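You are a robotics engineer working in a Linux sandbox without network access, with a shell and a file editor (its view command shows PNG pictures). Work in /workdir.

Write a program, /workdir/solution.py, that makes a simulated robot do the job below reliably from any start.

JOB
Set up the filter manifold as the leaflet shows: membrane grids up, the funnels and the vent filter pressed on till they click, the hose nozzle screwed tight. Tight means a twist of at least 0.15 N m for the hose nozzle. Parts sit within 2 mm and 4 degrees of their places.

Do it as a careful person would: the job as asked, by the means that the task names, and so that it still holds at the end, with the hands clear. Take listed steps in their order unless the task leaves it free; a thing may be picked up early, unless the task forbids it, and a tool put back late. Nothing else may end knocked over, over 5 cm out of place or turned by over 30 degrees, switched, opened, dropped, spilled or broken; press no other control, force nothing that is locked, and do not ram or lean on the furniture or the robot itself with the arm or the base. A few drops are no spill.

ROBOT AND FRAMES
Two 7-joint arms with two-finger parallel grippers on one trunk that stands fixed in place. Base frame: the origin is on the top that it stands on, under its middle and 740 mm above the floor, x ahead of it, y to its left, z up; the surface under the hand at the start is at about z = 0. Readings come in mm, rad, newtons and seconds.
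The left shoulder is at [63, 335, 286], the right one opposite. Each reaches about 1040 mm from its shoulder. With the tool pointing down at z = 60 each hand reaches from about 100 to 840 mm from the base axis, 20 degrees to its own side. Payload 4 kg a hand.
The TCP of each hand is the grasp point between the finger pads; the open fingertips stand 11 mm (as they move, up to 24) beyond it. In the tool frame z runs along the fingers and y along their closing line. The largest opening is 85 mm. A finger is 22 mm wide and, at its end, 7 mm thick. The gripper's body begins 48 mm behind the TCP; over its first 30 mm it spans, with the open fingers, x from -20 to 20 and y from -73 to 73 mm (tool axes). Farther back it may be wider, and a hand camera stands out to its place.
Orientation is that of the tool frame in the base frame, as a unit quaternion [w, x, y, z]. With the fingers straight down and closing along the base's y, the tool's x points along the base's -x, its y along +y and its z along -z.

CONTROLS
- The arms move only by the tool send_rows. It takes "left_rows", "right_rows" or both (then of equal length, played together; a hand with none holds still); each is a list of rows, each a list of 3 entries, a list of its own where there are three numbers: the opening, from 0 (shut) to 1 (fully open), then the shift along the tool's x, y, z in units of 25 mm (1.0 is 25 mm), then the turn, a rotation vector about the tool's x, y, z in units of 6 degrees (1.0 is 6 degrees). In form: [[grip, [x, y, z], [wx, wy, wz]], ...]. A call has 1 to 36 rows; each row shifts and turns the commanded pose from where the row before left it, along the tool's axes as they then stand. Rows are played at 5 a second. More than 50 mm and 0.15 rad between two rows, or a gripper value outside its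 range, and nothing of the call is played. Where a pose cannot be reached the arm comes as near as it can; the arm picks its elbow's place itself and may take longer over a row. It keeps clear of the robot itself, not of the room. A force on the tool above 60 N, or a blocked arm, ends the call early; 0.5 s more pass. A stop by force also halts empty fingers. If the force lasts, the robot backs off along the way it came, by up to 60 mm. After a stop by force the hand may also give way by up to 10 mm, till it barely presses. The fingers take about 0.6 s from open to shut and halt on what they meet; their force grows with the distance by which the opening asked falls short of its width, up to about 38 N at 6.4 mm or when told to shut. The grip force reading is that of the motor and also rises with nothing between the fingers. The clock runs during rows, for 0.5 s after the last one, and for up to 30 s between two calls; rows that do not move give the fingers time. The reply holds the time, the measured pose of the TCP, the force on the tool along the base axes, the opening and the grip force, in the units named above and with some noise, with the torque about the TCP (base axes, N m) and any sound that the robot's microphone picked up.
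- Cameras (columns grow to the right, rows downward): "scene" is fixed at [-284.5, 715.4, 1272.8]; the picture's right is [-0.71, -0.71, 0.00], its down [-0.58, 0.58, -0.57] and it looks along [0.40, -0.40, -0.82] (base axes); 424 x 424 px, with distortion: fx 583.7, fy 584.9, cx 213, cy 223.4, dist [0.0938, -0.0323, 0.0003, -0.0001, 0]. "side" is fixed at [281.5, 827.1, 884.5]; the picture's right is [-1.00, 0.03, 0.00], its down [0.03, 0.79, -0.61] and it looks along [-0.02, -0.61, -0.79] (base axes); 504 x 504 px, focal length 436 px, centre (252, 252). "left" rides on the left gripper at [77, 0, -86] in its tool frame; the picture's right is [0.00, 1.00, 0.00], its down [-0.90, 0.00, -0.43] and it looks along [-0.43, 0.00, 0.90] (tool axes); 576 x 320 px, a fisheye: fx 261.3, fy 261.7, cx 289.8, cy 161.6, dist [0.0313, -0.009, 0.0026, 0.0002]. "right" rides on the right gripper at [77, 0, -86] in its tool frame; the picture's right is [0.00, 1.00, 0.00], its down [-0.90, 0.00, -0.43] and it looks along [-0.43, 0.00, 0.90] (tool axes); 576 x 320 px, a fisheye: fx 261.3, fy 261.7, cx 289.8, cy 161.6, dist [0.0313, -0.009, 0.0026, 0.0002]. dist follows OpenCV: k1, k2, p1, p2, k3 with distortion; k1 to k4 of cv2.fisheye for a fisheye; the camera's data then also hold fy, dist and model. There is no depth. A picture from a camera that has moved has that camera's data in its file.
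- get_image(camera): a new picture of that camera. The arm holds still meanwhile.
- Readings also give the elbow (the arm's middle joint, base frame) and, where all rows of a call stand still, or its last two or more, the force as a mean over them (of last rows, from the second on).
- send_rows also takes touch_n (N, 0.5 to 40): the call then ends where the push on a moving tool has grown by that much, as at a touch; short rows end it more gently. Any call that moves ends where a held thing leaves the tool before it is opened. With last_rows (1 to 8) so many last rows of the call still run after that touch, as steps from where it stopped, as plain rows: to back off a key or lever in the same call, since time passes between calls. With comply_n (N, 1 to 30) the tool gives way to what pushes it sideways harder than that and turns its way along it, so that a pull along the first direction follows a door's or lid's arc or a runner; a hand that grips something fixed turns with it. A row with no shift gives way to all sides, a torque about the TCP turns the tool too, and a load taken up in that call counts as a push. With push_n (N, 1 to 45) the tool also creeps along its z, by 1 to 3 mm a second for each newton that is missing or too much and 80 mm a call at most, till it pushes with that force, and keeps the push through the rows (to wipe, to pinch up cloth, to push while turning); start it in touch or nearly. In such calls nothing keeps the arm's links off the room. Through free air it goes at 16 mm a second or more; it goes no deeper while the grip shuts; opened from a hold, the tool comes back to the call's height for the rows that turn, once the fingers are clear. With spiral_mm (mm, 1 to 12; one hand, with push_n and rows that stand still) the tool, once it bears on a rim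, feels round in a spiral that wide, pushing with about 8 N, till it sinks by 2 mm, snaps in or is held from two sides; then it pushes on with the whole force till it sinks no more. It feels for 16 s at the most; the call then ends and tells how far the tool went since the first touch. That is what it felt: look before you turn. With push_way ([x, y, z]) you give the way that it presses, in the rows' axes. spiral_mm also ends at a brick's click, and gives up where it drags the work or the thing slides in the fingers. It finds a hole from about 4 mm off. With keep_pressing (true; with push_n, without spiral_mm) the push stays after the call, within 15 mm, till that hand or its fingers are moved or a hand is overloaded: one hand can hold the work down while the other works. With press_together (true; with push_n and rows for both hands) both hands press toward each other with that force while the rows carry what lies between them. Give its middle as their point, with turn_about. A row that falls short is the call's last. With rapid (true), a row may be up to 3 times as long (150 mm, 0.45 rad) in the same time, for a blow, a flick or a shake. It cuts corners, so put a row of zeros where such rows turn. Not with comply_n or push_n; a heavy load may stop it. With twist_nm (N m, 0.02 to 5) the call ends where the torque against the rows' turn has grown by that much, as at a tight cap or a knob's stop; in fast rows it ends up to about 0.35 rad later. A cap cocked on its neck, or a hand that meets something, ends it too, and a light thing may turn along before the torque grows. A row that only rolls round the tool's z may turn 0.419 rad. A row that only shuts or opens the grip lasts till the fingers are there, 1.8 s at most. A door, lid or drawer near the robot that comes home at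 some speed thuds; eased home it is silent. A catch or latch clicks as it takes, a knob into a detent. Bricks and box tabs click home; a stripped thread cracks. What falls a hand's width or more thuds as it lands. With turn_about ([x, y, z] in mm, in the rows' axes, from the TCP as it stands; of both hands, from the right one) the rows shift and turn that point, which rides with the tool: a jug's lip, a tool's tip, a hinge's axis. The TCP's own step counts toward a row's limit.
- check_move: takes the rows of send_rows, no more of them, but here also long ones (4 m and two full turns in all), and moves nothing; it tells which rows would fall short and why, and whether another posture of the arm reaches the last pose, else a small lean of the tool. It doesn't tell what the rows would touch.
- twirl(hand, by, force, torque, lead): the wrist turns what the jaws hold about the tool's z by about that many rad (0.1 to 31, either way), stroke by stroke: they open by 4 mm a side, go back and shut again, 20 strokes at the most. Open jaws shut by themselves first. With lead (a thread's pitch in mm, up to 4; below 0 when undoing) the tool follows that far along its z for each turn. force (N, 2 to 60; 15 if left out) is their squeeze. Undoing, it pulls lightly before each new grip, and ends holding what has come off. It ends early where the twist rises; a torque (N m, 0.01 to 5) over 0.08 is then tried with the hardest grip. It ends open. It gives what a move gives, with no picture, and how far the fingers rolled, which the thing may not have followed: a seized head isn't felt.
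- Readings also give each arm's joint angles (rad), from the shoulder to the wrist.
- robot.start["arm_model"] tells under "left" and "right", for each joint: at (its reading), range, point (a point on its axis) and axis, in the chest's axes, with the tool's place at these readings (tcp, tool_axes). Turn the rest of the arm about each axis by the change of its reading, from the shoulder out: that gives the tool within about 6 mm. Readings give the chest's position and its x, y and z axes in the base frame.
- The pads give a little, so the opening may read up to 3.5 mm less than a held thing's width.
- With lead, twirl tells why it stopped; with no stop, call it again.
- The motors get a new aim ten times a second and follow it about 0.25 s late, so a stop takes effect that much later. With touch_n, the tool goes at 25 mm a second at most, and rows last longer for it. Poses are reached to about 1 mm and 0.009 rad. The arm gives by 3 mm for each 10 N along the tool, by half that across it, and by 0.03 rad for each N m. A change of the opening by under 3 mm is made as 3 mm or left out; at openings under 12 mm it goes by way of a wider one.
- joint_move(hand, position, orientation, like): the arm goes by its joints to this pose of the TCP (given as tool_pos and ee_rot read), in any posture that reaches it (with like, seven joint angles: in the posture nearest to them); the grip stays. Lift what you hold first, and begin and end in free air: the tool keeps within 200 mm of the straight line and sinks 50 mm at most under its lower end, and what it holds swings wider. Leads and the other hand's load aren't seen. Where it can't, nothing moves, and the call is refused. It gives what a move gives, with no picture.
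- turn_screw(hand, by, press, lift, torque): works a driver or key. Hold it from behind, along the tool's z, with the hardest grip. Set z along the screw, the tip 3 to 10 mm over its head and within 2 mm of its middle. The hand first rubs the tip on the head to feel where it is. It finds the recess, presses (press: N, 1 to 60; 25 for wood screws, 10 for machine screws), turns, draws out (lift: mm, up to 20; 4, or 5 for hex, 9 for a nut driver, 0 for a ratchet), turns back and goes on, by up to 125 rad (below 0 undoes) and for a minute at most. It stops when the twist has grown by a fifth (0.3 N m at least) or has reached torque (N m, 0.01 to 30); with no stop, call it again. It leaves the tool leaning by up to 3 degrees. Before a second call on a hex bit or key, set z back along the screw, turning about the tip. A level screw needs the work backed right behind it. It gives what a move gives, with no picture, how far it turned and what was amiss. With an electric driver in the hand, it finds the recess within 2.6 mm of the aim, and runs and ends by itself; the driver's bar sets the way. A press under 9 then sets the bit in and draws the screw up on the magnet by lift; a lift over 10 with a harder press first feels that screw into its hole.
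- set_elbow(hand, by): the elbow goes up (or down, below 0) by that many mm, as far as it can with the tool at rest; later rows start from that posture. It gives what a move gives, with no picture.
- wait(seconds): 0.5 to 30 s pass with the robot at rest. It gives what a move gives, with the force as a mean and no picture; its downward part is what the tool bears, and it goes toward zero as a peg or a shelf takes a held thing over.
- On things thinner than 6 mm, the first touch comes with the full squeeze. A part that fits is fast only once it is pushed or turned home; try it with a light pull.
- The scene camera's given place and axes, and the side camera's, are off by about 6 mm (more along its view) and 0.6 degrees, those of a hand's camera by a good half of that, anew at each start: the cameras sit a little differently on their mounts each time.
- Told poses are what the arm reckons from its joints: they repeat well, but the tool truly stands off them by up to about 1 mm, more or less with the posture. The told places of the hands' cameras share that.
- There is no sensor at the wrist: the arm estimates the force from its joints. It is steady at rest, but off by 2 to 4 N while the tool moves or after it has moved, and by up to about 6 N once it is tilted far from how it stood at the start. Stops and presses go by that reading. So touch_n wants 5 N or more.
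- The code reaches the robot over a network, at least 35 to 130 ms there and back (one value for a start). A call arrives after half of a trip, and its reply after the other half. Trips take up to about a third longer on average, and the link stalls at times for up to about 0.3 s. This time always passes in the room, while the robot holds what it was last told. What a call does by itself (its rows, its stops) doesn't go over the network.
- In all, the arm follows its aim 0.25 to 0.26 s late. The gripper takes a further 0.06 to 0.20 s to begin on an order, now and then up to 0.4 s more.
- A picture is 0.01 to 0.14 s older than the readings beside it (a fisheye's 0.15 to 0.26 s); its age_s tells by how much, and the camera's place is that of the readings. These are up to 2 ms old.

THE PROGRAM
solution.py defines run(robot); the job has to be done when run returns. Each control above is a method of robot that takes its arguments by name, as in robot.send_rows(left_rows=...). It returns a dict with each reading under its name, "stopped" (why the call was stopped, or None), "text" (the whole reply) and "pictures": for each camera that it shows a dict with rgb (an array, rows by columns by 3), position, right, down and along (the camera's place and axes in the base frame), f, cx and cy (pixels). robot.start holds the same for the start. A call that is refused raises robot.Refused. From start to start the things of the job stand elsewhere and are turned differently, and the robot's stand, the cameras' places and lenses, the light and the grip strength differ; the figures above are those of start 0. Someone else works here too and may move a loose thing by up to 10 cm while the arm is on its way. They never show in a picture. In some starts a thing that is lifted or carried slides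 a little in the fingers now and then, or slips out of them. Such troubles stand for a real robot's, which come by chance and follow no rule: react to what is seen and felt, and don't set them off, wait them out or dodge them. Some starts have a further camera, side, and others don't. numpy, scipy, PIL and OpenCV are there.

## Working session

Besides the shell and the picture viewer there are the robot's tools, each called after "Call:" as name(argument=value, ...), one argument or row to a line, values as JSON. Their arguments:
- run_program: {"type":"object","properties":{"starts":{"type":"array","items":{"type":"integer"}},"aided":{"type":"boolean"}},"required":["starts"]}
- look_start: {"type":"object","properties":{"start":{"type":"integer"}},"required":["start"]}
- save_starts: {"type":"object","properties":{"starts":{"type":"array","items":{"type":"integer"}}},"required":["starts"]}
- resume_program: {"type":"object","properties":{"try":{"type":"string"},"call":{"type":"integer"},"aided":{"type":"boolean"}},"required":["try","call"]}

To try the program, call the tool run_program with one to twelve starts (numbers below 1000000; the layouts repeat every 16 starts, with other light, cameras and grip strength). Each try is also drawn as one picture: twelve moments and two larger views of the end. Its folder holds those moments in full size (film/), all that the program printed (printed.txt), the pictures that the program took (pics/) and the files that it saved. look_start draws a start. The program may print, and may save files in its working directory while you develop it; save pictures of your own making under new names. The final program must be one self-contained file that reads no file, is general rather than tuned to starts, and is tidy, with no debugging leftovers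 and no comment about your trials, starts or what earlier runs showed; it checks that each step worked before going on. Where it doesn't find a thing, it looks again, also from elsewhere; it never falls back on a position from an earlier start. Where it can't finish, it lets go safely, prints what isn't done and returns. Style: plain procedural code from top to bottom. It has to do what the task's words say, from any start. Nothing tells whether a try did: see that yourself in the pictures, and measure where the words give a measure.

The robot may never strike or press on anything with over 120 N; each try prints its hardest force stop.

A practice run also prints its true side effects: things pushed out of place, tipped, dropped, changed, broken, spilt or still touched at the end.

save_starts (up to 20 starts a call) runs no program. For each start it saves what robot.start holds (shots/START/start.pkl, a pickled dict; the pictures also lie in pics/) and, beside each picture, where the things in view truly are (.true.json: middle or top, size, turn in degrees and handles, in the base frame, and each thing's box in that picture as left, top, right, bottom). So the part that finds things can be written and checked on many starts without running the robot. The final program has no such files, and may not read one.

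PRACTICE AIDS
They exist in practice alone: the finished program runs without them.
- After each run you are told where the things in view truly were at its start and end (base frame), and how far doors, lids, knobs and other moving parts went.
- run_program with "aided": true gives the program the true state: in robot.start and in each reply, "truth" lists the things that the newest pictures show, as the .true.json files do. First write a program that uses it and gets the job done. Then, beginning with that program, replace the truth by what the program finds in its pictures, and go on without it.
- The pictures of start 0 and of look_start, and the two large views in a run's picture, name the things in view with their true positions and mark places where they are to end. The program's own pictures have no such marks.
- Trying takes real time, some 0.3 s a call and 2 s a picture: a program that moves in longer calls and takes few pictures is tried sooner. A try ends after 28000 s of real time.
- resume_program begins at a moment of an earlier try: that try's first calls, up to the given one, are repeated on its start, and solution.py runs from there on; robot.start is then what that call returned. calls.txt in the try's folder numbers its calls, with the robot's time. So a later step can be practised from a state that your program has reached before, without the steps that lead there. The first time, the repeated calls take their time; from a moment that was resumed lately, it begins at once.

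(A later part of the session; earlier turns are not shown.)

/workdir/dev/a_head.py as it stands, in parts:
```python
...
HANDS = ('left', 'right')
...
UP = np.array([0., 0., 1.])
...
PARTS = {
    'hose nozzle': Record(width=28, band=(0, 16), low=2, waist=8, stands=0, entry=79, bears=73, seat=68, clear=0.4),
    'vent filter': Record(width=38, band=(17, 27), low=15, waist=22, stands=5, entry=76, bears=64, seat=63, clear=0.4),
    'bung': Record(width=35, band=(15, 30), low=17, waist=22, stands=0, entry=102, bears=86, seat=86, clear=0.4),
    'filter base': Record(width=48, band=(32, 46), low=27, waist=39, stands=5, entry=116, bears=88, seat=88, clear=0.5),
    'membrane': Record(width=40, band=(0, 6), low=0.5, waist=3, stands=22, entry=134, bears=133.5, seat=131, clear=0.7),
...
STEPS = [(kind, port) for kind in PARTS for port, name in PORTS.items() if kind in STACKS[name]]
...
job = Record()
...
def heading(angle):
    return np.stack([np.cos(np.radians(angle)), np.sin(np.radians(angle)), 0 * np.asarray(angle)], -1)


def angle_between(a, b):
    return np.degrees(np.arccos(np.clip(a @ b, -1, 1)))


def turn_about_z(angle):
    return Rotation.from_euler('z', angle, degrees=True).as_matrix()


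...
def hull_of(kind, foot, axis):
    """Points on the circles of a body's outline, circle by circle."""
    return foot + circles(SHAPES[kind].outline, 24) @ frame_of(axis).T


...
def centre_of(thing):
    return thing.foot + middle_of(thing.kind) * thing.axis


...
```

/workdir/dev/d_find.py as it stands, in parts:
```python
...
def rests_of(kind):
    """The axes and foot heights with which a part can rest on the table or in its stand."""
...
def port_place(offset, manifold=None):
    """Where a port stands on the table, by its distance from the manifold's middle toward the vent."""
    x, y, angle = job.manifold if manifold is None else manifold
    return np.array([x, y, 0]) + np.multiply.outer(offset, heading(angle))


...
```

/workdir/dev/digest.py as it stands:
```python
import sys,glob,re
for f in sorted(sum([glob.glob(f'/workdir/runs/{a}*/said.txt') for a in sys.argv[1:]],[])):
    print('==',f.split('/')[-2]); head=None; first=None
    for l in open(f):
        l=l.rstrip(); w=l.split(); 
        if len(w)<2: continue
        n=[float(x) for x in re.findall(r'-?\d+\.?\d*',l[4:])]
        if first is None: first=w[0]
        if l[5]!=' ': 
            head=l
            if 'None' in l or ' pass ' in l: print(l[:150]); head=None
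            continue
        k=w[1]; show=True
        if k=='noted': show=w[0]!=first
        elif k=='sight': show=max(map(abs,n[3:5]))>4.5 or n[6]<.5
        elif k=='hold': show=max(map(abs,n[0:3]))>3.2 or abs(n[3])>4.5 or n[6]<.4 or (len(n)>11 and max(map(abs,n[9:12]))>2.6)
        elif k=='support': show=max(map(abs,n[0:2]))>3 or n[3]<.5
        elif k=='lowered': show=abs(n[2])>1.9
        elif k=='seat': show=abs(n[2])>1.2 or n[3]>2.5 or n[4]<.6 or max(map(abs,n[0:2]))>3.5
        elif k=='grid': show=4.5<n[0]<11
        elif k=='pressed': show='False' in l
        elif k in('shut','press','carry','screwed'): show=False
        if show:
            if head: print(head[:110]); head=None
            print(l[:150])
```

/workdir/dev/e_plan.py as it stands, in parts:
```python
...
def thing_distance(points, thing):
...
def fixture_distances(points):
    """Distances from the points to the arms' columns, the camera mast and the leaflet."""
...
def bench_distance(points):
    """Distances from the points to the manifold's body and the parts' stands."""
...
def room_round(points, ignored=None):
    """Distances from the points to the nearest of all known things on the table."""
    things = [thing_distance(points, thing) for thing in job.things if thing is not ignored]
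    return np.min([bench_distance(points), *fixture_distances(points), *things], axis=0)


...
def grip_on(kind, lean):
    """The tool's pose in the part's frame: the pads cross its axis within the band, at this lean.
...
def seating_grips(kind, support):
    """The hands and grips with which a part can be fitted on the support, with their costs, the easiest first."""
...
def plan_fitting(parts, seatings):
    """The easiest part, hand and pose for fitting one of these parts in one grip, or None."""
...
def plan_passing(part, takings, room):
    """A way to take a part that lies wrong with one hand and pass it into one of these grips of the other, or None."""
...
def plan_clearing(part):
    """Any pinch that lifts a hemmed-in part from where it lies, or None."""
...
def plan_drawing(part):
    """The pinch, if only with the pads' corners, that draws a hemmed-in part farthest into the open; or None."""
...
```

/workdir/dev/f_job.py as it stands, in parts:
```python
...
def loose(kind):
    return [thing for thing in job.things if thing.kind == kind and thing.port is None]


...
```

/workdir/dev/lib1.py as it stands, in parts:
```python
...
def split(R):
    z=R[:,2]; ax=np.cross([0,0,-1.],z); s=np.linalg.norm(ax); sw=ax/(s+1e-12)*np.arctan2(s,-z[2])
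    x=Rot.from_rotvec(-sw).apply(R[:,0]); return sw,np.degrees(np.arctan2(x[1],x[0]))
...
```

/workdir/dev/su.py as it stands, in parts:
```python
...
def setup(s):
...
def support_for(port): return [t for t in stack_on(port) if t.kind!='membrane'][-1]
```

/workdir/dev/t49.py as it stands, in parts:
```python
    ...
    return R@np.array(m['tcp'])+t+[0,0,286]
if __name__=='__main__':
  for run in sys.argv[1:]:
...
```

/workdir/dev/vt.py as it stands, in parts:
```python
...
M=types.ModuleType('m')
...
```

Call:
run_program(
  starts=[62,63,65,66],
  aided=true,
)

```text
start 62: the program ran to its end; ended at 1469 s after 751 calls; force stops 0; side effects: none; picture: runs/043_start62/film.png
truly, at the start (base frame, mm): steel manifold middle [252.0, 98.0, 51.0], turned -87.0 degrees; rubber bung middle [364.0, 285.0, 15.0], turned -128.0 degrees; rubber bung middle [202.0, 401.0, 15.0], turned -98.0 degrees; rubber bung middle [259.0, 532.0, 15.0], turned -94.0 degrees; filter base middle [388.0, 544.0, 28.0], turned -109.0 degrees; filter base middle [367.0, 482.0, 28.0], turned -109.0 degrees; filter base middle [347.0, 421.0, 28.0], turned -109.0 degrees; membrane disc middle [364.0, -188.0, 25.0], turned -97.0 degrees; membrane disc middle [357.0, -252.0, 25.0], turned -97.0 degrees; membrane disc middle [349.0, -317.0, 25.0], turned -97.0 degrees; filter funnel middle [106.0, -28.0, 34.0], turned -122.0 degrees; filter funnel middle [117.0, -197.0, 34.0], turned -126.0 degrees; filter funnel middle [175.0, -310.0, 34.0], turned -54.0 degrees; vent filter middle [155.0, 479.0, 28.0], turned -58.0 degrees; hose nozzle middle [362.0, -79.0, 21.0], turned -97.0 degrees; leaflet middle [570.0, 37.0, 133.0], turned -106.0 degrees
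truly, at the end (base frame, mm): steel manifold middle [252.0, 98.0, 51.0], turned -87.0 degrees; rubber bung middle [246.0, 198.0, 101.0], turned 111.0 degrees; rubber bung middle [251.0, 98.0, 101.0], turned -119.0 degrees; rubber bung middle [257.0, -2.0, 101.0], turned -94.0 degrees; filter base middle [246.0, 198.0, 111.0], turned 146.0 degrees; filter base middle [251.0, 97.0, 111.0], turned 69.0 degrees; filter base middle [257.0, -2.0, 111.0], turned 56.0 degrees; membrane disc middle [257.0, -2.0, 134.0], turned -66.0 degrees; membrane disc middle [246.0, 198.0, 134.0], turned 154.0 degrees; membrane disc middle [251.0, 97.0, 134.0], turned -101.0 degrees; filter funnel middle [257.0, -2.0, 161.0], turned -32.0 degrees; filter funnel middle [246.0, 198.0, 161.0], turned 68.0 degrees; filter funnel middle [251.0, 97.0, 161.0], turned -53.0 degrees; vent filter middle [242.0, 263.0, 86.0], turned 130.0 degrees; hose nozzle middle [262.0, -67.0, 94.0], turned 23.0 degrees; vent block middle [155.0, 479.0, 9.0], turned -58.0 degrees
calls 751 pics 105 cpu 170

start 63: the program ran to its end; ended at 2103 s after 1008 calls; force stops 0; side effects: none; picture: runs/043_start63/film.png
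truly, at the start (base frame, mm): steel manifold middle [207.0, 110.0, 51.0], turned -84.0 degrees; rubber bung middle [260.0, 361.0, 15.0], turned -78.0 degrees; rubber bung middle [284.0, 458.0, 15.0], turned -67.0 degrees; rubber bung middle [282.0, 538.0, 15.0], turned -53.0 degrees; filter base middle [373.0, 476.0, 28.0], turned -92.0 degrees; filter base middle [370.0, 411.0, 28.0], turned -92.0 degrees; filter base middle [367.0, 346.0, 28.0], turned -92.0 degrees; membrane disc middle [464.0, -184.0, 25.0], turned -125.0 degrees; membrane disc middle [427.0, -237.0, 25.0], turned -125.0 degrees; membrane disc middle [390.0, -290.0, 25.0], turned -125.0 degrees; filter funnel middle [271.0, -160.0, 34.0], turned -87.0 degrees; filter funnel middle [160.0, -204.0, 34.0], turned -56.0 degrees; filter funnel middle [205.0, -335.0, 34.0], turned -65.0 degrees; vent filter middle [130.0, 499.0, 28.0], turned -79.0 degrees; hose nozzle middle [397.0, -31.0, 21.0], turned -85.0 degrees; leaflet middle [552.0, 169.0, 133.0], turned -85.0 degrees
truly, at the end (base frame, mm): steel manifold middle [207.0, 110.0, 51.0], turned -84.0 degrees; rubber bung middle [196.0, 210.0, 101.0], turned -156.0 degrees; rubber bung middle [206.0, 110.0, 101.0], turned -99.0 degrees; rubber bung middle [217.0, 11.0, 101.0], turned -2.0 degrees; filter base middle [197.0, 210.0, 111.0], turned 148.0 degrees; filter base middle [218.0, 11.0, 111.0], turned 53.0 degrees; filter base middle [206.0, 111.0, 111.0], turned 132.0 degrees; membrane disc middle [206.0, 111.0, 134.0], turned -125.0 degrees; membrane disc middle [256.0, -54.0, 3.0], turned -96.0 degrees; membrane disc middle [218.0, 11.0, 134.0], turned -125.0 degrees; filter funnel middle [271.0, -160.0, 34.0], turned -87.0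 degrees; filter funnel middle [160.0, -204.0, 34.0], turned -56.0 degrees; filter funnel middle [205.0, -335.0, 34.0], turned -65.0 degrees; vent filter middle [188.0, 274.0, 86.0], turned -88.0 degrees; hose nozzle middle [225.0, -53.0, 94.0], turned -135.0 degrees; vent block middle [130.0, 499.0, 9.0], turned -79.0 degrees
Not done: the membrane on the port at 100 mm from the middle of the manifold.
Not done: the funnel on the port at -100 mm from the middle of the manifold.
Not done: the funnel on the port at 0 mm from the middle of the manifold.
Not done: the funnel on the port at 100 mm from the middle of the manifold.
calls 1009 pics 240 cpu 250

start 65: the program ran to its end; ended at 2102 s after 1055 calls; force stops 0; side effects: none; picture: runs/043_start65/film.png
truly, at the start (base frame, mm): steel manifold middle [217.0, -86.0, 51.0], turned -86.0 degrees; rubber bung middle [115.0, 148.0, 15.0], turned -57.0 degrees; rubber bung middle [183.0, 218.0, 15.0], turned -80.0 degrees; rubber bung middle [124.0, 226.0, 15.0], turned -93.0 degrees; filter base middle [307.0, 355.0, 28.0], turned -81.0 degrees; filter base middle [317.0, 291.0, 28.0], turned -81.0 degrees; filter base middle [327.0, 227.0, 28.0], turned -81.0 degrees; membrane disc middle [353.0, -373.0, 25.0], turned -105.0 degrees; membrane disc middle [337.0, -436.0, 25.0], turned -105.0 degrees; membrane disc middle [320.0, -498.0, 25.0], turned -105.0 degrees; filter funnel middle [203.0, -366.0, 34.0], turned -76.0 degrees; filter funnel middle [204.0, -451.0, 34.0], turned -91.0 degrees; filter funnel middle [226.0, -558.0, 34.0], turned -76.0 degrees; vent filter middle [225.0, 351.0, 28.0], turned -90.0 degrees; hose nozzle middle [331.0, -251.0, 21.0], turned -63.0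 degrees; leaflet middle [576.0, -45.0, 133.0], turned -80.0 degrees
truly, at the end (base frame, mm): steel manifold middle [217.0, -86.0, 51.0], turned -87.0 degrees; rubber bung middle [212.0, 14.0, 101.0], turned -50.0 degrees; rubber bung middle [218.0, -86.0, 101.0], turned 9.0 degrees; rubber bung middle [223.0, -185.0, 101.0], turned -44.0 degrees; filter base middle [218.0, -86.0, 111.0], turned -81.0 degrees; filter base middle [222.0, -185.0, 111.0], turned -38.0 degrees; filter base middle [212.0, 15.0, 111.0], turned 159.0 degrees; membrane disc middle [213.0, 15.0, 134.0], turned -45.0 degrees; membrane disc middle [222.0, -185.0, 134.0], turned -29.0 degrees; membrane disc middle [217.0, -85.0, 134.0], turned -104.0 degrees; filter funnel middle [218.0, -86.0, 161.0], turned 45.0 degrees; filter funnel middle [222.0, -185.0, 161.0], turned -46.0 degrees; filter funnel middle [212.0, 15.0, 161.0], turned 106.0 degrees; vent filter middle [207.0, 79.0, 86.0], turned 110.0 degrees; hose nozzle middle [227.0, -250.0, 94.0], turned 7.0 degrees; membrane rest middle [338.0, -436.0, 11.0], turned -106.0 degrees
calls 1043 pics 140 cpu 214

start 66: the program ran to its end; ended at 531 s after 188 calls; force stops 0; side effects: none; picture: runs/043_start66/film.png
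truly, at the start (base frame, mm): steel manifold middle [250.0, 106.0, 51.0], turned -89.0 degrees; rubber bung middle [111.0, 261.0, 15.0], turned -89.0 degrees; rubber bung middle [145.0, 436.0, 15.0], turned -121.0 degrees; rubber bung middle [301.0, 411.0, 15.0], turned -121.0 degrees; filter base middle [371.0, 516.0, 28.0], turned -75.0 degrees; filter base middle [388.0, 454.0, 28.0], turned -75.0 degrees; filter base middle [405.0, 391.0, 28.0], turned -75.0 degrees; membrane disc middle [398.0, -186.0, 25.0], turned -79.0 degrees; membrane disc middle [410.0, -250.0, 25.0], turned -79.0 degrees; membrane disc middle [423.0, -314.0, 25.0], turned -79.0 degrees; filter funnel middle [146.0, -62.0, 34.0], turned -77.0 degrees; filter funnel middle [115.0, -149.0, 34.0], turned -71.0 degrees; filter funnel middle [213.0, -229.0, 34.0], turned -59.0 degrees; vent filter middle [266.0, 566.0, 28.0], turned -66.0 degrees; hose nozzle middle [397.0, -83.0, 21.0], turned -106.0 degrees; leaflet middle [572.0, 112.0, 133.0], turned -81.0 degrees
truly, at the end (base frame, mm): steel manifold middle [250.0, 106.0, 51.0], turned -89.0 degrees; rubber bung middle [111.0, 261.0, 15.0], turned -89.0 degrees; rubber bung middle [145.0, 436.0, 15.0], turned -121.0 degrees; rubber bung middle [301.0, 411.0, 15.0], turned -121.0 degrees; filter base middle [371.0, 516.0, 28.0], turned -75.0 degrees; filter base middle [388.0, 454.0, 28.0], turned -75.0 degrees; filter base middle [405.0, 391.0, 28.0], turned -75.0 degrees; membrane disc middle [398.0, -186.0, 25.0], turned -79.0 degrees; membrane disc middle [410.0, -250.0, 25.0], turned -79.0 degrees; membrane disc middle [423.0, -314.0, 25.0], turned -79.0 degrees; filter funnel middle [146.0, -62.0, 34.0], turned -77.0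 degrees; filter funnel middle [115.0, -149.0, 34.0], turned -71.0 degrees; filter funnel middle [213.0, -229.0, 34.0], turned -59.0 degrees; vent filter middle [266.0, 566.0, 28.0], turned -66.0 degrees; hose nozzle middle [478.0, 14.0, 14.0], turned 29.0 degrees; vent block middle [266.0, 566.0, 9.0], turned -66.0 degrees
Not done: the hose nozzle on the port at -165 mm from the middle of the manifold.
Not done: the vent filter on the port at 165 mm from the middle of the manifold.
Not done: the bung on the port at -100 mm from the middle of the manifold.
Not done: the bung on the port at 0 mm from the middle of the manifold.
Not done: the bung on the port at 100 mm from the middle of the manifold.
Not done: the filter base on the port at -100 mm from the middle of the manifold.
Not done: the filter base on the port at 0 mm from the middle of the manifold.
Not done: the filter base on the port at 100 mm from the middle of the manifold.
Not done: the membrane on the port at -100 mm from the middle of the manifold.
Not done: the membrane on the port at 0 mm from the middle of the manifold.
Not done: the membrane on the port at 100 mm from the middle of the manifold.
Not done: the funnel on the port at -100 mm from the middle of the manifold.
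Not done: the funnel on the port at 0 mm from the middle of the manifold.
Not done: the funnel on the port at 100 mm from the middle of the manifold.
calls 189 pics 48 cpu 143
```

```bash
cd /workdir/dev; cat ../runs/043_start66/said.txt | sed -n '16,70p' | cut -c1-230; echo; awk '/DROPPED membrane/{f=1} f' ../runs/043_start63/said.txt | head -60 | cut -c1-230
```

```text
  56   noted funnel [146.0 -62.0 0.00] 0.49
  56   noted funnel [116.0 -150.0 0.00] 0.45
  56 hose nozzle -165 direct right 0.00 [396.0 -82.0 26.4 0.00 0.00 -0.00] 0.00 t 108.5
  62   sight hose nozzle [396.7 -82.9 -0.02] [0.69 -0.91 -0.02] 0.79 err [-0.30 0.10 -0.00] tilt 0 0
  69   shut 27.6 34.6 [-1.7 3.1 0.30]
  70   carry 125
  72   DROPPED hose nozzle carry [286.7 -79.4 146.4]
  72   straighten [-113 -19 -151 119 -14 45 70] 85
  76   straightened [-8 -17 -39 118 -11 76 72]
  87   likely 4 [468.0 32.0 13.0] 0.36 err [-180.3 -113.4 155.4] tilt 0 107
  93   examine hose nozzle [468.0 32.0 12.8] [478.9 20.7 17.8] [-0.65 0.70 -0.30] 0.60 err [-1.8 1.3 -0.50] tilt 107 107
  93 hose nozzle -165 None t 195.1
  93   FREE UP None
  93   DRAW left [454.2 29.9 25.8 195.0 15.0 0.00] [-68.9 57.9 0.00]
  99   pinched [0.06 0.01 -0.66 -0.18 -0.45 -0.15] 0.00 45.7
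 108   examine hose nozzle [467.5 32.9 12.9] [486.2 -2.3 14.2] [-0.41 0.90 0.12] 0.40 err [-0.40 2.7 2.7] tilt 83 90
 108 hose nozzle -165 None t 238.9
 108   FREE UP None
 108   DRAW None
 114   examine hose nozzle [479.0 13.5 15.9] [487.2 -3.8 13.7] [-0.49 0.87 0.00] 0.51 err [-1.0 0.50 -0.20] tilt 90 90
 114 hose nozzle -165 None t 258.8
 114   FREE UP None
 114   DRAW None
 120   examine hose nozzle [478.7 11.5 14.1] [487.1 -3.7 13.4] [-0.49 0.87 -0.00] 0.45 err [-1.3 0.50 -0.60] tilt 90 90
 120 hose nozzle -165 None t 280.1
 120   FREE UP None
 120   DRAW None
 126   examine hose nozzle [478.4 11.5 14.0] [486.9 -3.9 13.3] [-0.49 0.87 -0.01] 0.57 err [-1.3 0.50 -0.90] tilt 91 90
 126 hose nozzle -165 None t 301.7
 126   FREE UP None
 126   DRAW None
 132   examine hose nozzle [478.4 11.4 14.0] [486.5 -3.5 12.1] [-0.48 0.88 0.00] 0.54 err [-1.5 1.0 -1.9] tilt 90 90
 132 hose nozzle -165 None t 323.1
 132   FREE UP None
 132   DRAW None
 138   examine hose nozzle [478.2 11.9 14.1] [486.3 -3.5 12.6] [-0.47 0.88 0.00] 0.56 err [-1.5 1.1 -1.4] tilt 90 90
 138 hose nozzle -165 None t 344.3
 138   FREE UP None
 138   DRAW None
 144   examine hose nozzle [478.1 12.0 14.0] [487.1 -3.8 13.4] [-0.49 0.87 -0.00] 0.61 err [-1.2 0.50 -0.60] tilt 90 90
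 144 hose nozzle -165 None t 365.8
 144   FREE UP None
 144   DRAW None
 150   examine hose nozzle [478.5 11.5 14.0] [487.0 -3.5 12.9] [-0.49 0.87 0.00] 0.59 err [-1.3 0.80 -1.1] tilt 90 90
 150 hose nozzle -165 None t 387.3
 150   FREE UP None
 150   DRAW None
 156   examine hose nozzle [478.4 11.7 14.0] [487.2 -3.6 13.1] [-0.49 0.87 -0.01] 0.59 err [-1.0 0.80 -1.0] tilt 90 90
 156 hose nozzle -165 None t 408.5
 156   FREE UP None
 156   DRAW None
 162   examine hose nozzle [478.7 11.7 14.0] [487.0 -3.7 12.8] [-0.48 0.88 -0.01] 0.56 err [-1.1 0.70 -1.3] tilt 90 90
 162 hose nozzle -165 None t 430.0
 162   FREE UP None
 162   DRAW None

 381   DROPPED membrane carry [243.8 -41.5 186.6]
 392   likely 7 [256.0 -54.0 3.0] 0.65 [480.0 -30.0 25.0] 0.28 [480.0 18.0 25.0] 0.22 err [-12.2 12.5 186.6] tilt 0 180
 398   examine membrane [256.0 -54.0 3.0] [255.4 -52.6 -1.2] [-0.00 -0.01 1.00] 0.86 err [-0.60 1.3 -1.2] tilt 0 180
 398   grid 2.9
 398 membrane -100 direct right 0.00 [390.0 -290.0 45.6 0.00 0.00 -0.00] 0.00 t 754.8
 403   sight membrane [390.3 -290.7 22.0] [0.33 -0.67 -0.03] 0.96 err [0.30 -0.70 -0.00] tilt 0 0
 403   grid 34.2
 408   shut 39.1 40.8 [-0.40 0.10 0.80]
 409   carry 125
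 412   hold [-0.15 0.58 -0.04] [0.08 -0.11 0.00] 0.91 0.87 39.1 err [-0.00 0.30 -0.30] tilt 0 2
 412   support filter base [-0.77 -0.35 -0.01] 0.90
 415   lowered [-0.38 -0.05 0.11 -0.34 0.26 -0.34] [-0.70 -0.60 0.80] True False
 418   seat [0.39 -0.20 0.59] 1.1 0.85 err [1.0 -0.40 0.60] tilt 1 0
 418   grid 34.5
 418 membrane 0 direct right 0.00 [466.0 -184.0 45.6 0.00 0.00 -0.00] 0.00 t 796.7
 421   sight membrane [465.2 -184.2 22.0] [-0.77 -0.23 0.02] 0.96 err [1.2 -0.20 0.00] tilt 0 0
 421   grid 35.4
 425   shut 39.1 40.4 [-1.2 -0.20 0.80]
 426   carry 125
 429   hold [0.03 0.35 -0.00] [-0.09 -0.12 0.00] 0.87 0.84 39.1 err [0.40 0.30 0.10] tilt 0 1
 429   support filter base [0.86 -1.8 -0.01] 0.88
 437   lowered [0.00 -0.21 -0.48 -0.11 -0.14 -0.00] [-0.30 0.10 1.0] True False
 440   seat [-0.68 -0.08 -1.0] 0.74 0.83 err [0.30 -0.20 -1.0] tilt 1 0
 440   grid 38.5
 440 membrane 100 None t 832.2
 440   FREE UP None
 440   DRAW None
 446   examine membrane [255.4 -52.7 3.0] [256.6 -54.9 -0.92] [0.01 0.05 1.00] 0.46 err [0.60 -0.80 -0.90] tilt 3 180
 457   likely 8 [258.0 -54.0 3.0] 0.63 [480.0 -30.0 25.0] 0.24 [270.0 -54.0 25.0] 0.24 [480.0 78.0 25.0] 0.22 err [-0.60 1.3 3.0] tilt 0 180
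 464   examine membrane [258.0 -54.0 3.0] [256.1 -52.7 -0.23] [-0.02 -0.02 1.00] 0.69 err [-0.00 1.2 -0.20] tilt 2 180
 470   examine membrane [225.1 -52.2 110.0] [212.5 -38.1 91.7] [-0.99 -0.12 -0.02] 0.16 err [-8.5 -49.4 -42.4] tilt 91 0
 476   examine membrane [480.0 -30.0 25.0] [497.3 -41.9 49.1] [-0.02 1.00 0.00] 0.47 err [70.2 198.0 38.1] tilt 90 0
 482   examine membrane [270.0 -54.0 25.0] [258.4 -53.7 3.7] [-0.14 -0.06 0.99] 0.51 err [2.0 0.10 3.7] tilt 9 180
 488   examine membrane [480.0 78.0 25.0] [462.8 78.7 34.0] [1.00 0.05 -0.01] 0.39 err [209.8 132.9 31.0] tilt 91 180
 505   likely 39 [258.0 -54.0 3.0] 0.58 [374.0 336.0 25.0] 0.43 [374.0 354.0 3.0] 0.37 [472.0 184.0 25.0] 0.33 err [-0.60 1.3 3.0] tilt 0 180
 511   examine membrane [219.0 10.6 137.0] [218.2 10.1 133.0] [0.09 0.14 0.99] 0.89 err [0.50 -0.50 2.0] tilt 10 0
 518   examine membrane [374.0 336.0 25.0] [361.1 324.8 16.0] [0.03 0.83 0.56] 0.43 err [155.2 216.2 -116.4] tilt 56 0
 529   examine membrane [374.0 354.0 3.0] [390.6 368.5 19.5] [-0.96 0.04 0.26] 0.41 err [181.7 257.6 -113.8] tilt 75 0
 535   examine membrane [472.0 184.0 25.0] [460.2 180.3 24.8] [-1.00 -0.09 0.01] 0.44 err [251.2 69.1 -109.1] tilt 89 0
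 564   likely 41 [256.0 -54.0 3.0] 0.50 [472.0 184.0 25.0] 0.33 [372.0 336.0 25.0] 0.30 [374.0 418.0 3.0] 0.25 err [-0.60 1.3 3.0] tilt 0 180
 570   examine membrane [374.0 418.0 3.0] [385.8 399.9 16.6] [0.98 -0.04 -0.19] 0.36 err [182.8 288.8 -117.9] tilt 101 0
 602   likely 92 [256.0 -54.0 3.0] 0.50 [364.0 486.0 25.0] 0.42 [374.0 338.0 25.0] 0.32 [474.0 186.0 3.0] 0.32 err [-0.60 1.3 3.0] tilt 0 180
 608   examine membrane [206.3 110.8 137.0] [206.1 110.8 133.9] [0.02 0.10 1.00] 0.89 err [0.20 0.10 2.9] tilt 6 0
 615   seat [-0.09 -1.1 -1.1] 1.1 0.81 err [-9.0 98.8 -1.1] tilt 1 0
 615   grid 4.4
 615   examine membrane [197.1 210.9 134.0] [199.9 211.0 132.2] [0.22 0.05 0.98] 0.69 err [-5.4 100.1 1.1] tilt 13 0
 621   examine membrane [185.6 271.8 108.0] [189.2 259.3 133.3] [-1.00 0.07 -0.03] 0.12 err [-19.8 148.6 -0.80] tilt 92 0
 630   examine membrane [364.0 486.0 25.0] [362.9 485.9 15.2] [0.41 -0.20 0.89] 0.36 err [158.2 374.3 -116.2] tilt 27 0
 636   examine membrane [474.0 186.0 3.0] [493.1 165.0 26.6] [-0.36 0.90 0.23] 0.39 err [286.0 56.8 -106.7] tilt 77 0
 648   likely 9 [256.0 -54.0 3.0] 0.69 [270.0 -54.0 25.0] 0.28 [480.0 -30.0 25.0] 0.20 [480.0 78.0 25.0] 0.18 err [-0.60 1.3 3.0] tilt 0 180
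 654   examine membrane [256.0 -54.0 3.0] [256.9 -54.7 -1.2] [-0.02 -0.00 1.00] 0.40 err [0.90 -0.70 -1.2] tilt 1 180
 660   examine membrane [225.1 -52.2 110.0] [239.4 -32.8 100.4] [-0.93 -0.19 0.30] 0.26 err [18.6 -44.4 -32.7] tilt 73 0
 666   examine membrane [270.0 -54.0 25.0] [256.5 -54.8 1.2] [0.10 0.11 0.99] 0.47 err [0.70 -0.50 1.1] tilt 8 180
 672   examine membrane [480.0 -30.0 25.0] [497.6 -38.7 51.2] [-0.34 -0.91 0.24] 0.48 err [240.6 12.5 48.9] tilt 76 180
 678   examine membrane [480.0 78.0 25.0] [488.2 93.1 35.8] [0.97 -0.25 0.06] 0.39 err [235.1 146.4 32.9] tilt 87 180
 696   likely 40 [256.0 -54.0 3.0] 0.65 [360.0 338.0 25.0] 0.43 [374.0 354.0 3.0] 0.36 [472.0 182.0 25.0] 0.33 err [-0.60 1.3 3.0] tilt 0 180
 702   examine membrane [219.0 10.6 137.0] [217.5 11.8 133.3] [0.14 -0.08 0.99] 0.89 err [-0.10 0.50 2.2] tilt 9 0
 708   examine membrane [360.0 338.0 25.0] [341.0 353.6 20.3] [0.99 -0.04 -0.09] 0.36 err [138.0 242.4 -114.0] tilt 95 0
 714   examine membrane [374.0 354.0 3.0] [356.2 334.9 13.7] [0.49 0.30 0.82] 0.38 err [151.7 224.8 -117.9] tilt 35 0
 721   examine membrane [472.0 182.0 25.0] [491.6 160.3 28.6] [-0.23 0.97 0.05] 0.54 err [284.9 52.3 -105.2] tilt 87 0
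```

```bash
cd /workdir/dev && cat x_under.py su.py vt.py; grep -h "manifold" ../runs/043_start6[36]/said.txt; python3 digest.py 043 | grep -c DROPPED; grep -h "DRAW\|pinched" ../runs/*/said.txt | cut -c1-100 | grep -v None | head -30
```

```text
# ---- experiment: put parts under the pipe
_D = Record()
def screw_home(plan): return True
_fit_part = fit_part
def fit_part(kind, port):
    if _D.left.get(kind, 0) <= 0: return _fit_part(kind, port)
    _D.left[kind] -= 1
    for _ in range(12):
        T = port_place(0) + turn_about_z(job.manifold[2]) @ [_D.rng.uniform(-150, 150), _D.rng.uniform(-24, -12) * _D.rng.choice([1, 1, -1]), 0]
        if kind == 'hose nozzle': T = T + unit(turn_about_z(job.manifold[2])[:, 1] * np.sign((T - port_place(0)) @ turn_about_z(job.manifold[2])[:, 1])) * 9
        ghost = Record(kind=kind, foot=T, axis=UP, port=None)
        d = plan_drawing(ghost)
        if not d or np.linalg.norm(d.shift) < 55: continue
        there = Record(kind=kind, foot=T + d.shift, axis=UP, port=None)
        S = [(c, h, grip_on(kind, l)) for h in HANDS for l in (0, 8, 16, 24, 32) for c in [best_pose(h, kind, grip_on(kind, l), there.foot + 1.5 * UP, UP)[0]]]
        plan = plan_fitting(loose(kind), S)
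        if plan: break
    else: return say('  no place')
    if not pick_up(plan): _D.left[kind] += 1; return
    cost, goal = best_pose(plan.hand, kind, grip_for(plan.hold), there.foot + 1.2 * UP, UP)
    travel(plan.hand, shifted(goal, HOVER * UP)); settle(plan.hand, shifted(goal, 10 * UP)); settle(plan.hand, goal); let_go(plan.hand, plan.width + 3)
    hand, back = d.hand, -40 * axes_of(d.goal)[:, 2]; job.opening[hand] = d.width + SPARE; g = shifted(d.goal, d.shift)
    travel(hand, shifted(g, back)); settle(hand, shifted(g, back)); move(hand, g, 5, touch_n=8); set_opening(hand, 0); w = reading(hand, 'grip_width')
    nudge(hand, -d.shift, 5, touch_n=15); set_opening(hand, d.width + SPARE); nudge(hand, back, 10)
    job.lost_at = T + _D.rng.normal(0, 40, 3)
    say('  HIDDEN', kind, T, (T - port_place(0)) @ turn_about_z(job.manifold[2]), w, d.goal)
_steps_left = steps_left
def steps_left(): return [s for s in _steps_left() if s[0] != 'funnel']
_run0 = _run
def _run(robot):
    _D.rng = np.random.default_rng(int(robot.start['pictures']['left']['rgb'].sum()) % 100000)
    _D.left = {'hose nozzle': 1, 'bung': 2, 'membrane': 2}
    _run0(robot)
from vt import *
_C={}
def setup(s):
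    T=truth(s); m=[t for t in T if 'manif' in t['name']][0]; job.manifold=np.array([*m['centre'][:2],m['yaw']+180])
    if not os.path.exists(f'/tmp/leaf{s}.pkl'):
        V=[l[2]['truth'] for l in slog(s+16,9 if s<8 else 10) if l[0]=='get_image']; lt=[t for v in V for t in v if t['name']=='leaflet'][0]
        pickle.dump(lt,open(f'/tmp/leaf{s}.pkl','wb'))
    lt=pickle.load(open(f'/tmp/leaf{s}.pkl','rb'))
    job.leaflet=np.array([*(np.array(lt['centre'])-96.5*heading(lt['yaw']+90))[:2],lt['yaw']+90])
    job.things=[Record(kind=NAME[t['name']],foot=np.array([*t['centre'][:2],PARTS[NAME[t['name']]].stands]),axis=UP,port=None) for t in T if t['name'] in NAME]
    job.stands=[]; job.refused=[]; note_stands()
    job.things+=[Record(kind=k,foot=port_place(o),axis=UP,port=o) for o,k in PORTS.items()]
def support_for(port): return [t for t in stack_on(port) if t.kind!='membrane'][-1]
import sys,types,time
from common import *
M=types.ModuleType('m')
for f in ('a_head','b_motion','c_vision','d_find','e_plan','f_job'):
    if os.path.exists(f'/workdir/dev/{f}.py'): exec(compile(open(f'/workdir/dev/{f}.py').read(),f,'exec'),M.__dict__)
globals().update({k:v for k,v in M.__dict__.items() if not k.startswith('__')})
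np.set_printoptions(precision=2,suppress=True,linewidth=200)
job.mount={h:np.zeros(6) for h in HANDS}; job.table_colours={h:[] for h in HANDS}
NAME={'rubber bung':'bung','membrane disc':'membrane','filter funnel':'funnel','filter base':'filter base','vent filter':'vent filter','hose nozzle':'hose nozzle'}
def mkview(L,i):
    l=L[i]; h=l[1]['camera']; r=next(x[2] for x in L[i::-1] if h+'_tool_pos' in x[2])
    v=view_of(l[2]['pictures'][h],h,pose_of(np.array(r[h+'_tool_pos'],float),Rotation.from_quat(np.roll(r[h+'_ee_rot'],-1)).as_matrix()),r[h+'_grip_width'])
    v.truth=l[2].get('truth'); v.raw=l[2]['pictures'][h]['rgb']; v.i=i; return v
def views_of(L): return [mkview(L,i) for i,l in enumerate(L) if l[0]=='get_image']
def draw(v,items,z=3,half=None,mask=True):
    im=v.raw.astype(np.float32)
    if mask: im=im*np.where(v.free,1,.7)[...,None]+np.where(v.free,0,40)[...,None]*[1,0,1]
    im=np.ascontiguousarray(cv2.resize(im,None,fx=z,fy=z,interpolation=cv2.INTER_CUBIC).clip(0,255).astype(np.uint8))
    for k,f,a in items:
        p,n=edges_of(v,k,f,a); uv=(project(v,f+p)+.5)*z-.5
        for q in uv: cv2.circle(im,tuple(int(c) for c in np.rint(q)),1,(0,255,0),-1)
    if half:
        c=np.rint(uv.mean(0)).astype(int) if len(items)==1 else np.rint((project(v,items[0][1])+.5)*z).astype(int); im=np.pad(im,((half,half),(half,half),(0,0))); c=np.clip(c,0,[576*z,320*z]); im=im[c[1]:c[1]+2*half,c[0]:c[0]+2*half]
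    return im
def _say(*a): print(*[np.round(x,2) if isinstance(x,(float,np.ndarray)) else x for x in a])
M.say=_say
def getlog(run):
    job.table_colours={h:[] for h in HANDS}
    return pickle.load(open(glob.glob(f'/workdir/runs/{run}*/log.pkl')[0],'rb'))
def near_truth(v,kind,p):
    T=[t for t in v.truth or [] if NAME.get(t['name'])==kind]
    return min(T,key=lambda t:np.linalg.norm(np.array(t['centre'])-p)) if T else None
import re
def set_mount(run):
    l=open(glob.glob(f'/workdir/runs/{run}*/said.txt')[0]).read().split('manifold')[1].split('\n')[0]
    n=[float(x) for x in re.findall(r'-?\d+\.?\d*',l)]
    job.manifold=np.array(n[:3]); job.mount={'left':np.array(n[3:9]),'right':np.array(n[9:15])}; job.leaflet=np.array(n[15:18])
def said(run,word):
    return [(int(l[:4])-1,l) for l in open(glob.glob(f'/workdir/runs/{run}*/said.txt')[0]) if word in l]
  57 manifold [206.6 111.9 96.4] l[0.39 1.8 -0.05 -0.08 -0.38 -0.08] r[-4.2 -1.1 1.0 -0.28 -0.11 0.01] [450.0 160.0 6.0]
  56 manifold [248.0 107.4 90.9] l[3.8 2.0 0.72 0.03 0.07 -0.03] r[0.63 -1.9 0.05 -0.13 0.41 -0.17] [474.0 112.0 6.0]
18
 101   DRAW left [259.3 196.4 28.1 0.00 -30.0 0.00] [68.9 -57.9 0.00]
 108   pinched [0.11 -0.35 -0.15 -0.26 -0.20 -0.54] 28.0 28.0
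 279   DRAW left [266.3 33.7 27.6 0.00 -30.0 0.00] [61.3 51.4 0.00]
 289   pinched [-0.09 -0.12 -0.62 0.13 -0.20 0.03] 24.9 34.8
 333   DRAW right [203.0 78.9 26.1 165.0 -45.0 0.00] [-75.2 27.4 0.00]
 344   pinched [-0.38 0.18 -0.22 -0.20 0.04 0.29] 25.5 34.8
  85   DRAW right [272.1 -321.6 27.8 345.0 -30.0 0.00] [60.0 0.00 0.00]
  90   pinched [0.30 -0.74 0.28 -0.45 0.33 -0.34] 28.1 32.7
 529   DRAW left [287.6 -345.6 25.6 45.0 -45.0 0.00] [56.4 20.5 0.00]
 536   pinched [0.34 0.02 0.03 -0.21 0.10 -0.32] 38.4 40.0
  93   DRAW left [454.2 29.9 25.8 195.0 15.0 0.00] [-68.9 57.9 0.00]
  99   pinched [0.06 0.01 -0.66 -0.18 -0.45 -0.15] 0.00 45.7
```

View /workdir/runs/043_start66/film.png

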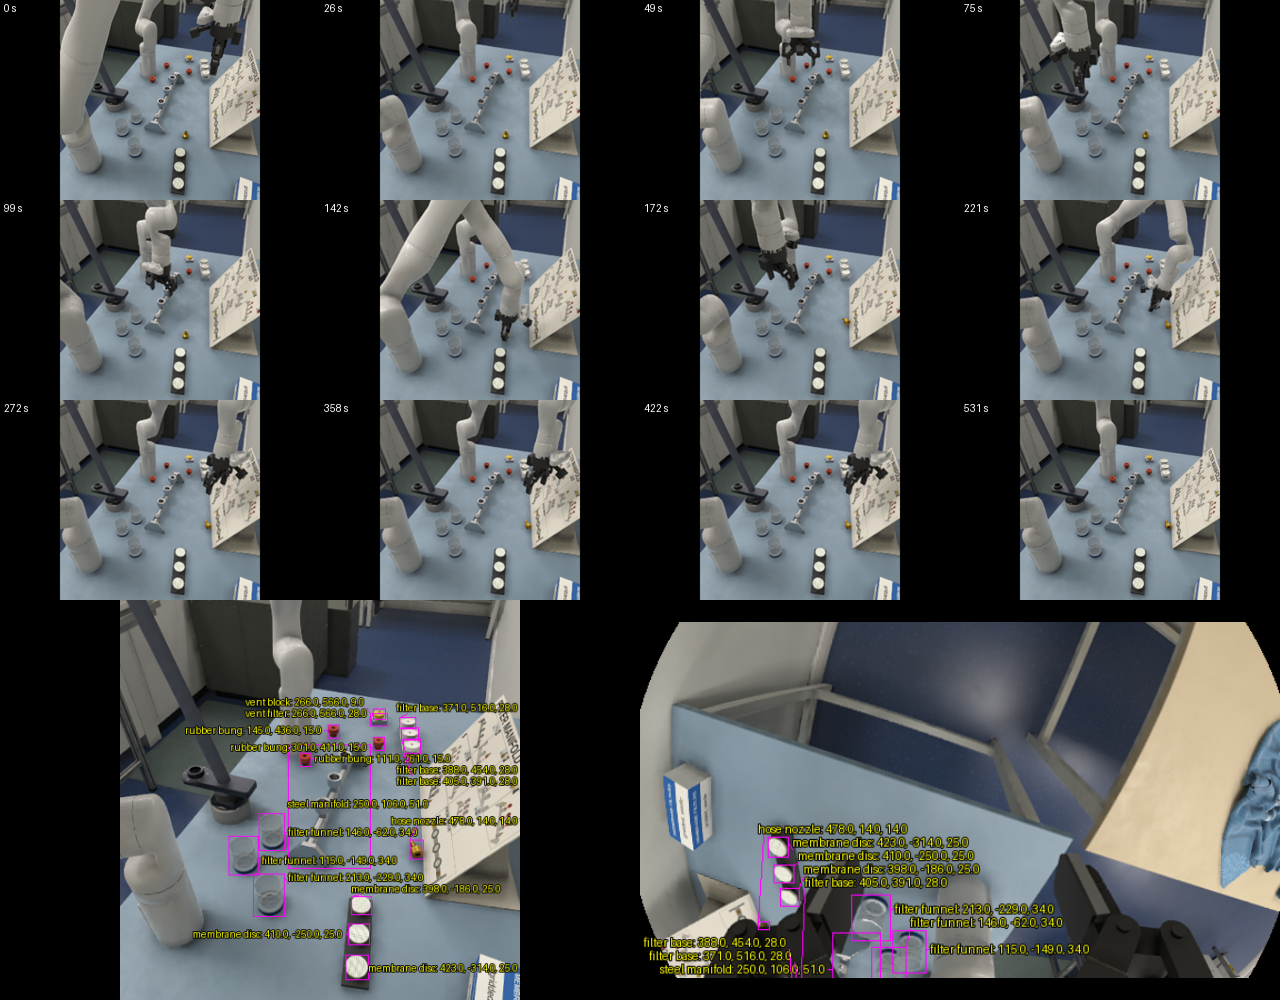

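```bash
cd /workdir/dev && export OMP_NUM_THREADS=1 OPENBLAS_NUM_THREADS=1 && cp e_plan.py old/e_plan_043.py && cp f_job.py old/f_job_043.py && cat > t52.py <<'E'
from su import *
import collections
M.say=lambda *a:None
def sample_case(n):
    rng=np.random.default_rng(n); s=int(rng.integers(16)); setup(s)
    kind=str(rng.choice(['hose nozzle','vent filter']+['bung','filter base','membrane','funnel']*3))
    steps=[st for st in STEPS if st[0]==kind]; step=steps[rng.integers(len(steps))]
    for k,p in STEPS[:STEPS.index(step)]:
        t=loose(k)[0]; t.port=p; t.foot=port_place(p)+PARTS[k].seat*UP
    part=loose(kind)[0]; a=part.foot.copy(); b=port_place(step[1])
    R=rests_of(kind)[(1 if PARTS[kind].stands else 0):]
    flat=[r for r in R if abs(r[0][2])>.99]; side=[r for r in R if abs(r[0][2])<=.99]
    pool=flat if not side or (flat and rng.random()<.35) else side
    axis,h=pool[rng.integers(len(pool))]; part.axis=axis
    for _ in range(200):
        p=(a+(b-a)*rng.random()+rng.normal(0,15,3))*[1,1,0]+h*UP
        if room_round(hull_of(kind,p,axis),part).min()>0.5: break
    else: return None
    way=heading(rng.uniform(0,360)); hit=False
    for _ in range(int(rng.exponential(110 if abs(axis[2])<.99 else 50))):
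        H=hull_of(kind,p+way,axis); job_l=job.leaflet.copy(); job.leaflet[0]+=5/0.81
        r=room_round(H,part).min(); job.leaflet=job_l
        if r<0.5 or p[0]<-40: hit=True; break
        p=p+way
    part.foot=p; job.leaflet=job.leaflet+rng.normal(0,[3,8,1.5])
    return s,part,step,hit
def verdict(part,step):
    seatings=seating_grips(part.kind,support_for(step[1]))
    if plan_fitting([part],seatings): return 'direct'
    if plan_passing(part,seatings,4): return 'pass'
    if hasattr(M,'allow_for'): M.allow_for(part)
    if part.axis[2]<.9 and plan_passing(part,[(0,h,grip_on(part.kind,0)) for h in HANDS],2.5): return 'upright'
    if plan_clearing(part): return 'clear'
    d=plan_drawing(part)
    return ('draw %d w%d'%(np.linalg.norm(d.shift),d.width)) if d else 'NONE'
if __name__=='__main__':
    C=collections.Counter()
    for n in eval(sys.argv[1]):
        c=sample_case(n)
        if not c: continue
        s,part,step,hit=c; t=time.time(); v=verdict(part,step); C[v.split()[0]]+=1
        if v[:4] in('NONE','draw'):
            H=hull_of(part.kind,part.foot,part.axis); F=[d.min() for d in fixture_distances(H)]
            near=min([(min(F[:2]),'column'),(F[2],'mast'),(F[3],'leaflet'),(bench_distance(H).min(),'bench')]+[(thing_distance(H,t).min(),t.kind) for t in job.things if t is not part])
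            print(n,s,part.kind,centre_of(part).round(),'tilt',round(angle_between(part.axis,UP)),near[1],round(near[0]),((centre_of(part)-port_place(0))@turn_about_z(job.manifold[2])).round()[:2],v,round(time.time()-t),flush=True)
    print(C)
E
(timeout 560 python3 t52.py "range(0,100)" > /tmp/mc0.txt 2>&1 & timeout 560 python3 t52.py "range(100,200)" > /tmp/mc1.txt 2>&1; wait); cat /tmp/mc0.txt /tmp/mc1.txt
```

```text
6 7 filter base [268. 368.  24.] tilt 58 bench 1 [159. -34.] NONE 3
13 14 membrane [270. 145.   3.] tilt 0 bench 27 [ 46. -20.] draw 70 w40 6
16 8 filter base [268. 278.   7.] tilt 180 bench 1 [167. -41.] draw 40 w47 8
26 13 bung [265. 332.  15.] tilt 180 bench 3 [120.   4.] NONE 4
29 14 hose nozzle [314. -67.  13.] tilt 109 bench 10 [-168.  -53.] draw 59 w45 7
36 6 bung [203. 249.  16.] tilt 68 bench 1 [145.  25.] NONE 3
37 2 funnel [258.  75.  34.] tilt 0 bench 5 [-32.  -8.] draw 90 w56 7
38 3 bung [ 69. -28.  16.] tilt 68 mast 1 [ 51. 157.] draw 90 w36 5
41 10 funnel [183.  49.  34.] tilt 0 bench 5 [46. 32.] draw 59 w56 5
53 12 hose nozzle [ 212. -373.   14.] tilt 90 bench 1 [-173.   28.] NONE 2
56 5 bung [230. 333.  16.] tilt 68 bench 1 [173. -20.] NONE 3
60 2 membrane [281.  92.   3.] tilt 180 bench 27 [-15. -31.] draw 60 w40 12
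62 7 membrane [180. 114.   3.] tilt 0 bench 27 [-103.   26.] draw 50 w40 6
68 7 bung [250. 325.  17.] tilt 90 bench 1 [113. -22.] draw 80 w36 4
73 13 bung [275. 345.  15.] tilt 180 bench 3 [134.  -5.] NONE 4
75 10 bung [245. -63.  16.] tilt 68 bench 2 [-69. -26.] draw 60 w39 7
79 1 membrane [168.  10.   3.] tilt 180 bench 30 [99. 43.] NONE 11
84 10 bung [237. -91.  17.] tilt 90 bench 1 [-97. -17.] draw 80 w32 5
87 9 filter base [221. -42.   7.] tilt 180 bench 1 [ 96. -20.] draw 70 w47 8
89 13 membrane [287.  38.   3.] tilt 0 bench 1 [-171.  -43.] draw 59 w40 11
96 13 bung [249. 318.  17.] tilt 90 bench 4 [104.  19.] NONE 2
Counter({'pass': 46, 'direct': 21, 'draw': 13, 'clear': 9, 'NONE': 8, 'upright': 3})
100 12 filter base [ 252. -221.    7.] tilt 180 bench 1 [-23. -20.] draw 70 w47 6
101 4 funnel [ 225. -168.   28.] tilt 89 bench 1 [-171.  -57.] draw 60 w71 5
104 11 filter base [256. 161.   7.] tilt 180 bench 1 [164. -20.] NONE 6
105 4 membrane [221.  76.   3.] tilt 0 bench 27 [67. -3.] NONE 5
109 8 filter base [268. 140.  24.] tilt 90 bench 1 [ 30. -34.] draw 60 w53 6
111 7 bung [315. 450.  16.] tilt 68 bench 1 [245. -73.] draw 70 w39 4
121 4 membrane [165. -12.   3.] tilt 180 bench 27 [-31.  35.] NONE 10
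124 14 bung [274. 223.  17.] tilt 90 bench 1 [124. -29.] draw 60 w37 4
126 4 hose nozzle [ 180. -157.   14.] tilt 90 bench 1 [-169.  -10.] NONE 3
128 11 funnel [ 225. -120.   28.] tilt 89 bench 1 [-118.    0.] NONE 5
130 11 bung [ 202. -125.   15.] tilt 180 bench 3 [-124.   23.] draw 60 w34 7
134 12 funnel [ 145. -352.   28.] tilt 89 column 1 [-148.   94.] NONE 3
136 15 vent filter [120. 364.  17.] tilt 47 column 1 [262.  59.] draw 59 w38 3
138 10 membrane [ 265. -156.    3.] tilt 0 bench 9 [-163.  -43.] NONE 7
144 5 filter base [217. 143.   7.] tilt 180 bench 1 [-18. -20.] draw 70 w47 6
145 8 membrane [239.  94.   3.] tilt 180 bench 27 [-15.  -2.] NONE 7
153 11 funnel [ 198. -103.   34.] tilt 0 bench 5 [-102.   29.] draw 59 w56 8
158 6 funnel [ 187. -159.   28.] tilt 89 funnel 1 [-261.  -17.] draw 70 w71 7
168 6 filter base [247. 124.  24.] tilt 58 bench 1 [ 27. -36.] draw 50 w49 6
170 12 filter base [ 267. -240.   24.] tilt 90 bench 1 [-43. -34.] draw 60 w49 6
177 11 bung [212. 118.  16.] tilt 68 bench 4 [119.  23.] draw 40 w40 8
178 8 bung [231.  73.  15.] tilt 180 bench 3 [-35.   6.] NONE 6
180 3 membrane [ 243. -102.    3.] tilt 0 bench 27 [-13. -21.] draw 80 w40 8
184 5 hose nozzle [150.  56.  13.] tilt 109 bench 13 [-109.   40.] draw 89 w44 5
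186 0 filter base [250. 166.  24.] tilt 90 bench 1 [ 62. -35.] draw 50 w52 6
187 9 filter base [239. -12.  24.] tilt 58 bench 1 [127. -35.] draw 90 w53 8
190 4 filter base [239.   4.  24.] tilt 58 bench 1 [ -0. -35.] draw 60 w52 10
199 6 funnel [224. 228.  34.] tilt 0 socket 1 [127.   1.] draw 19 w56 5
Counter({'pass': 31, 'direct': 31, 'draw': 19, 'clear': 9, 'NONE': 9, 'upright': 1})
```

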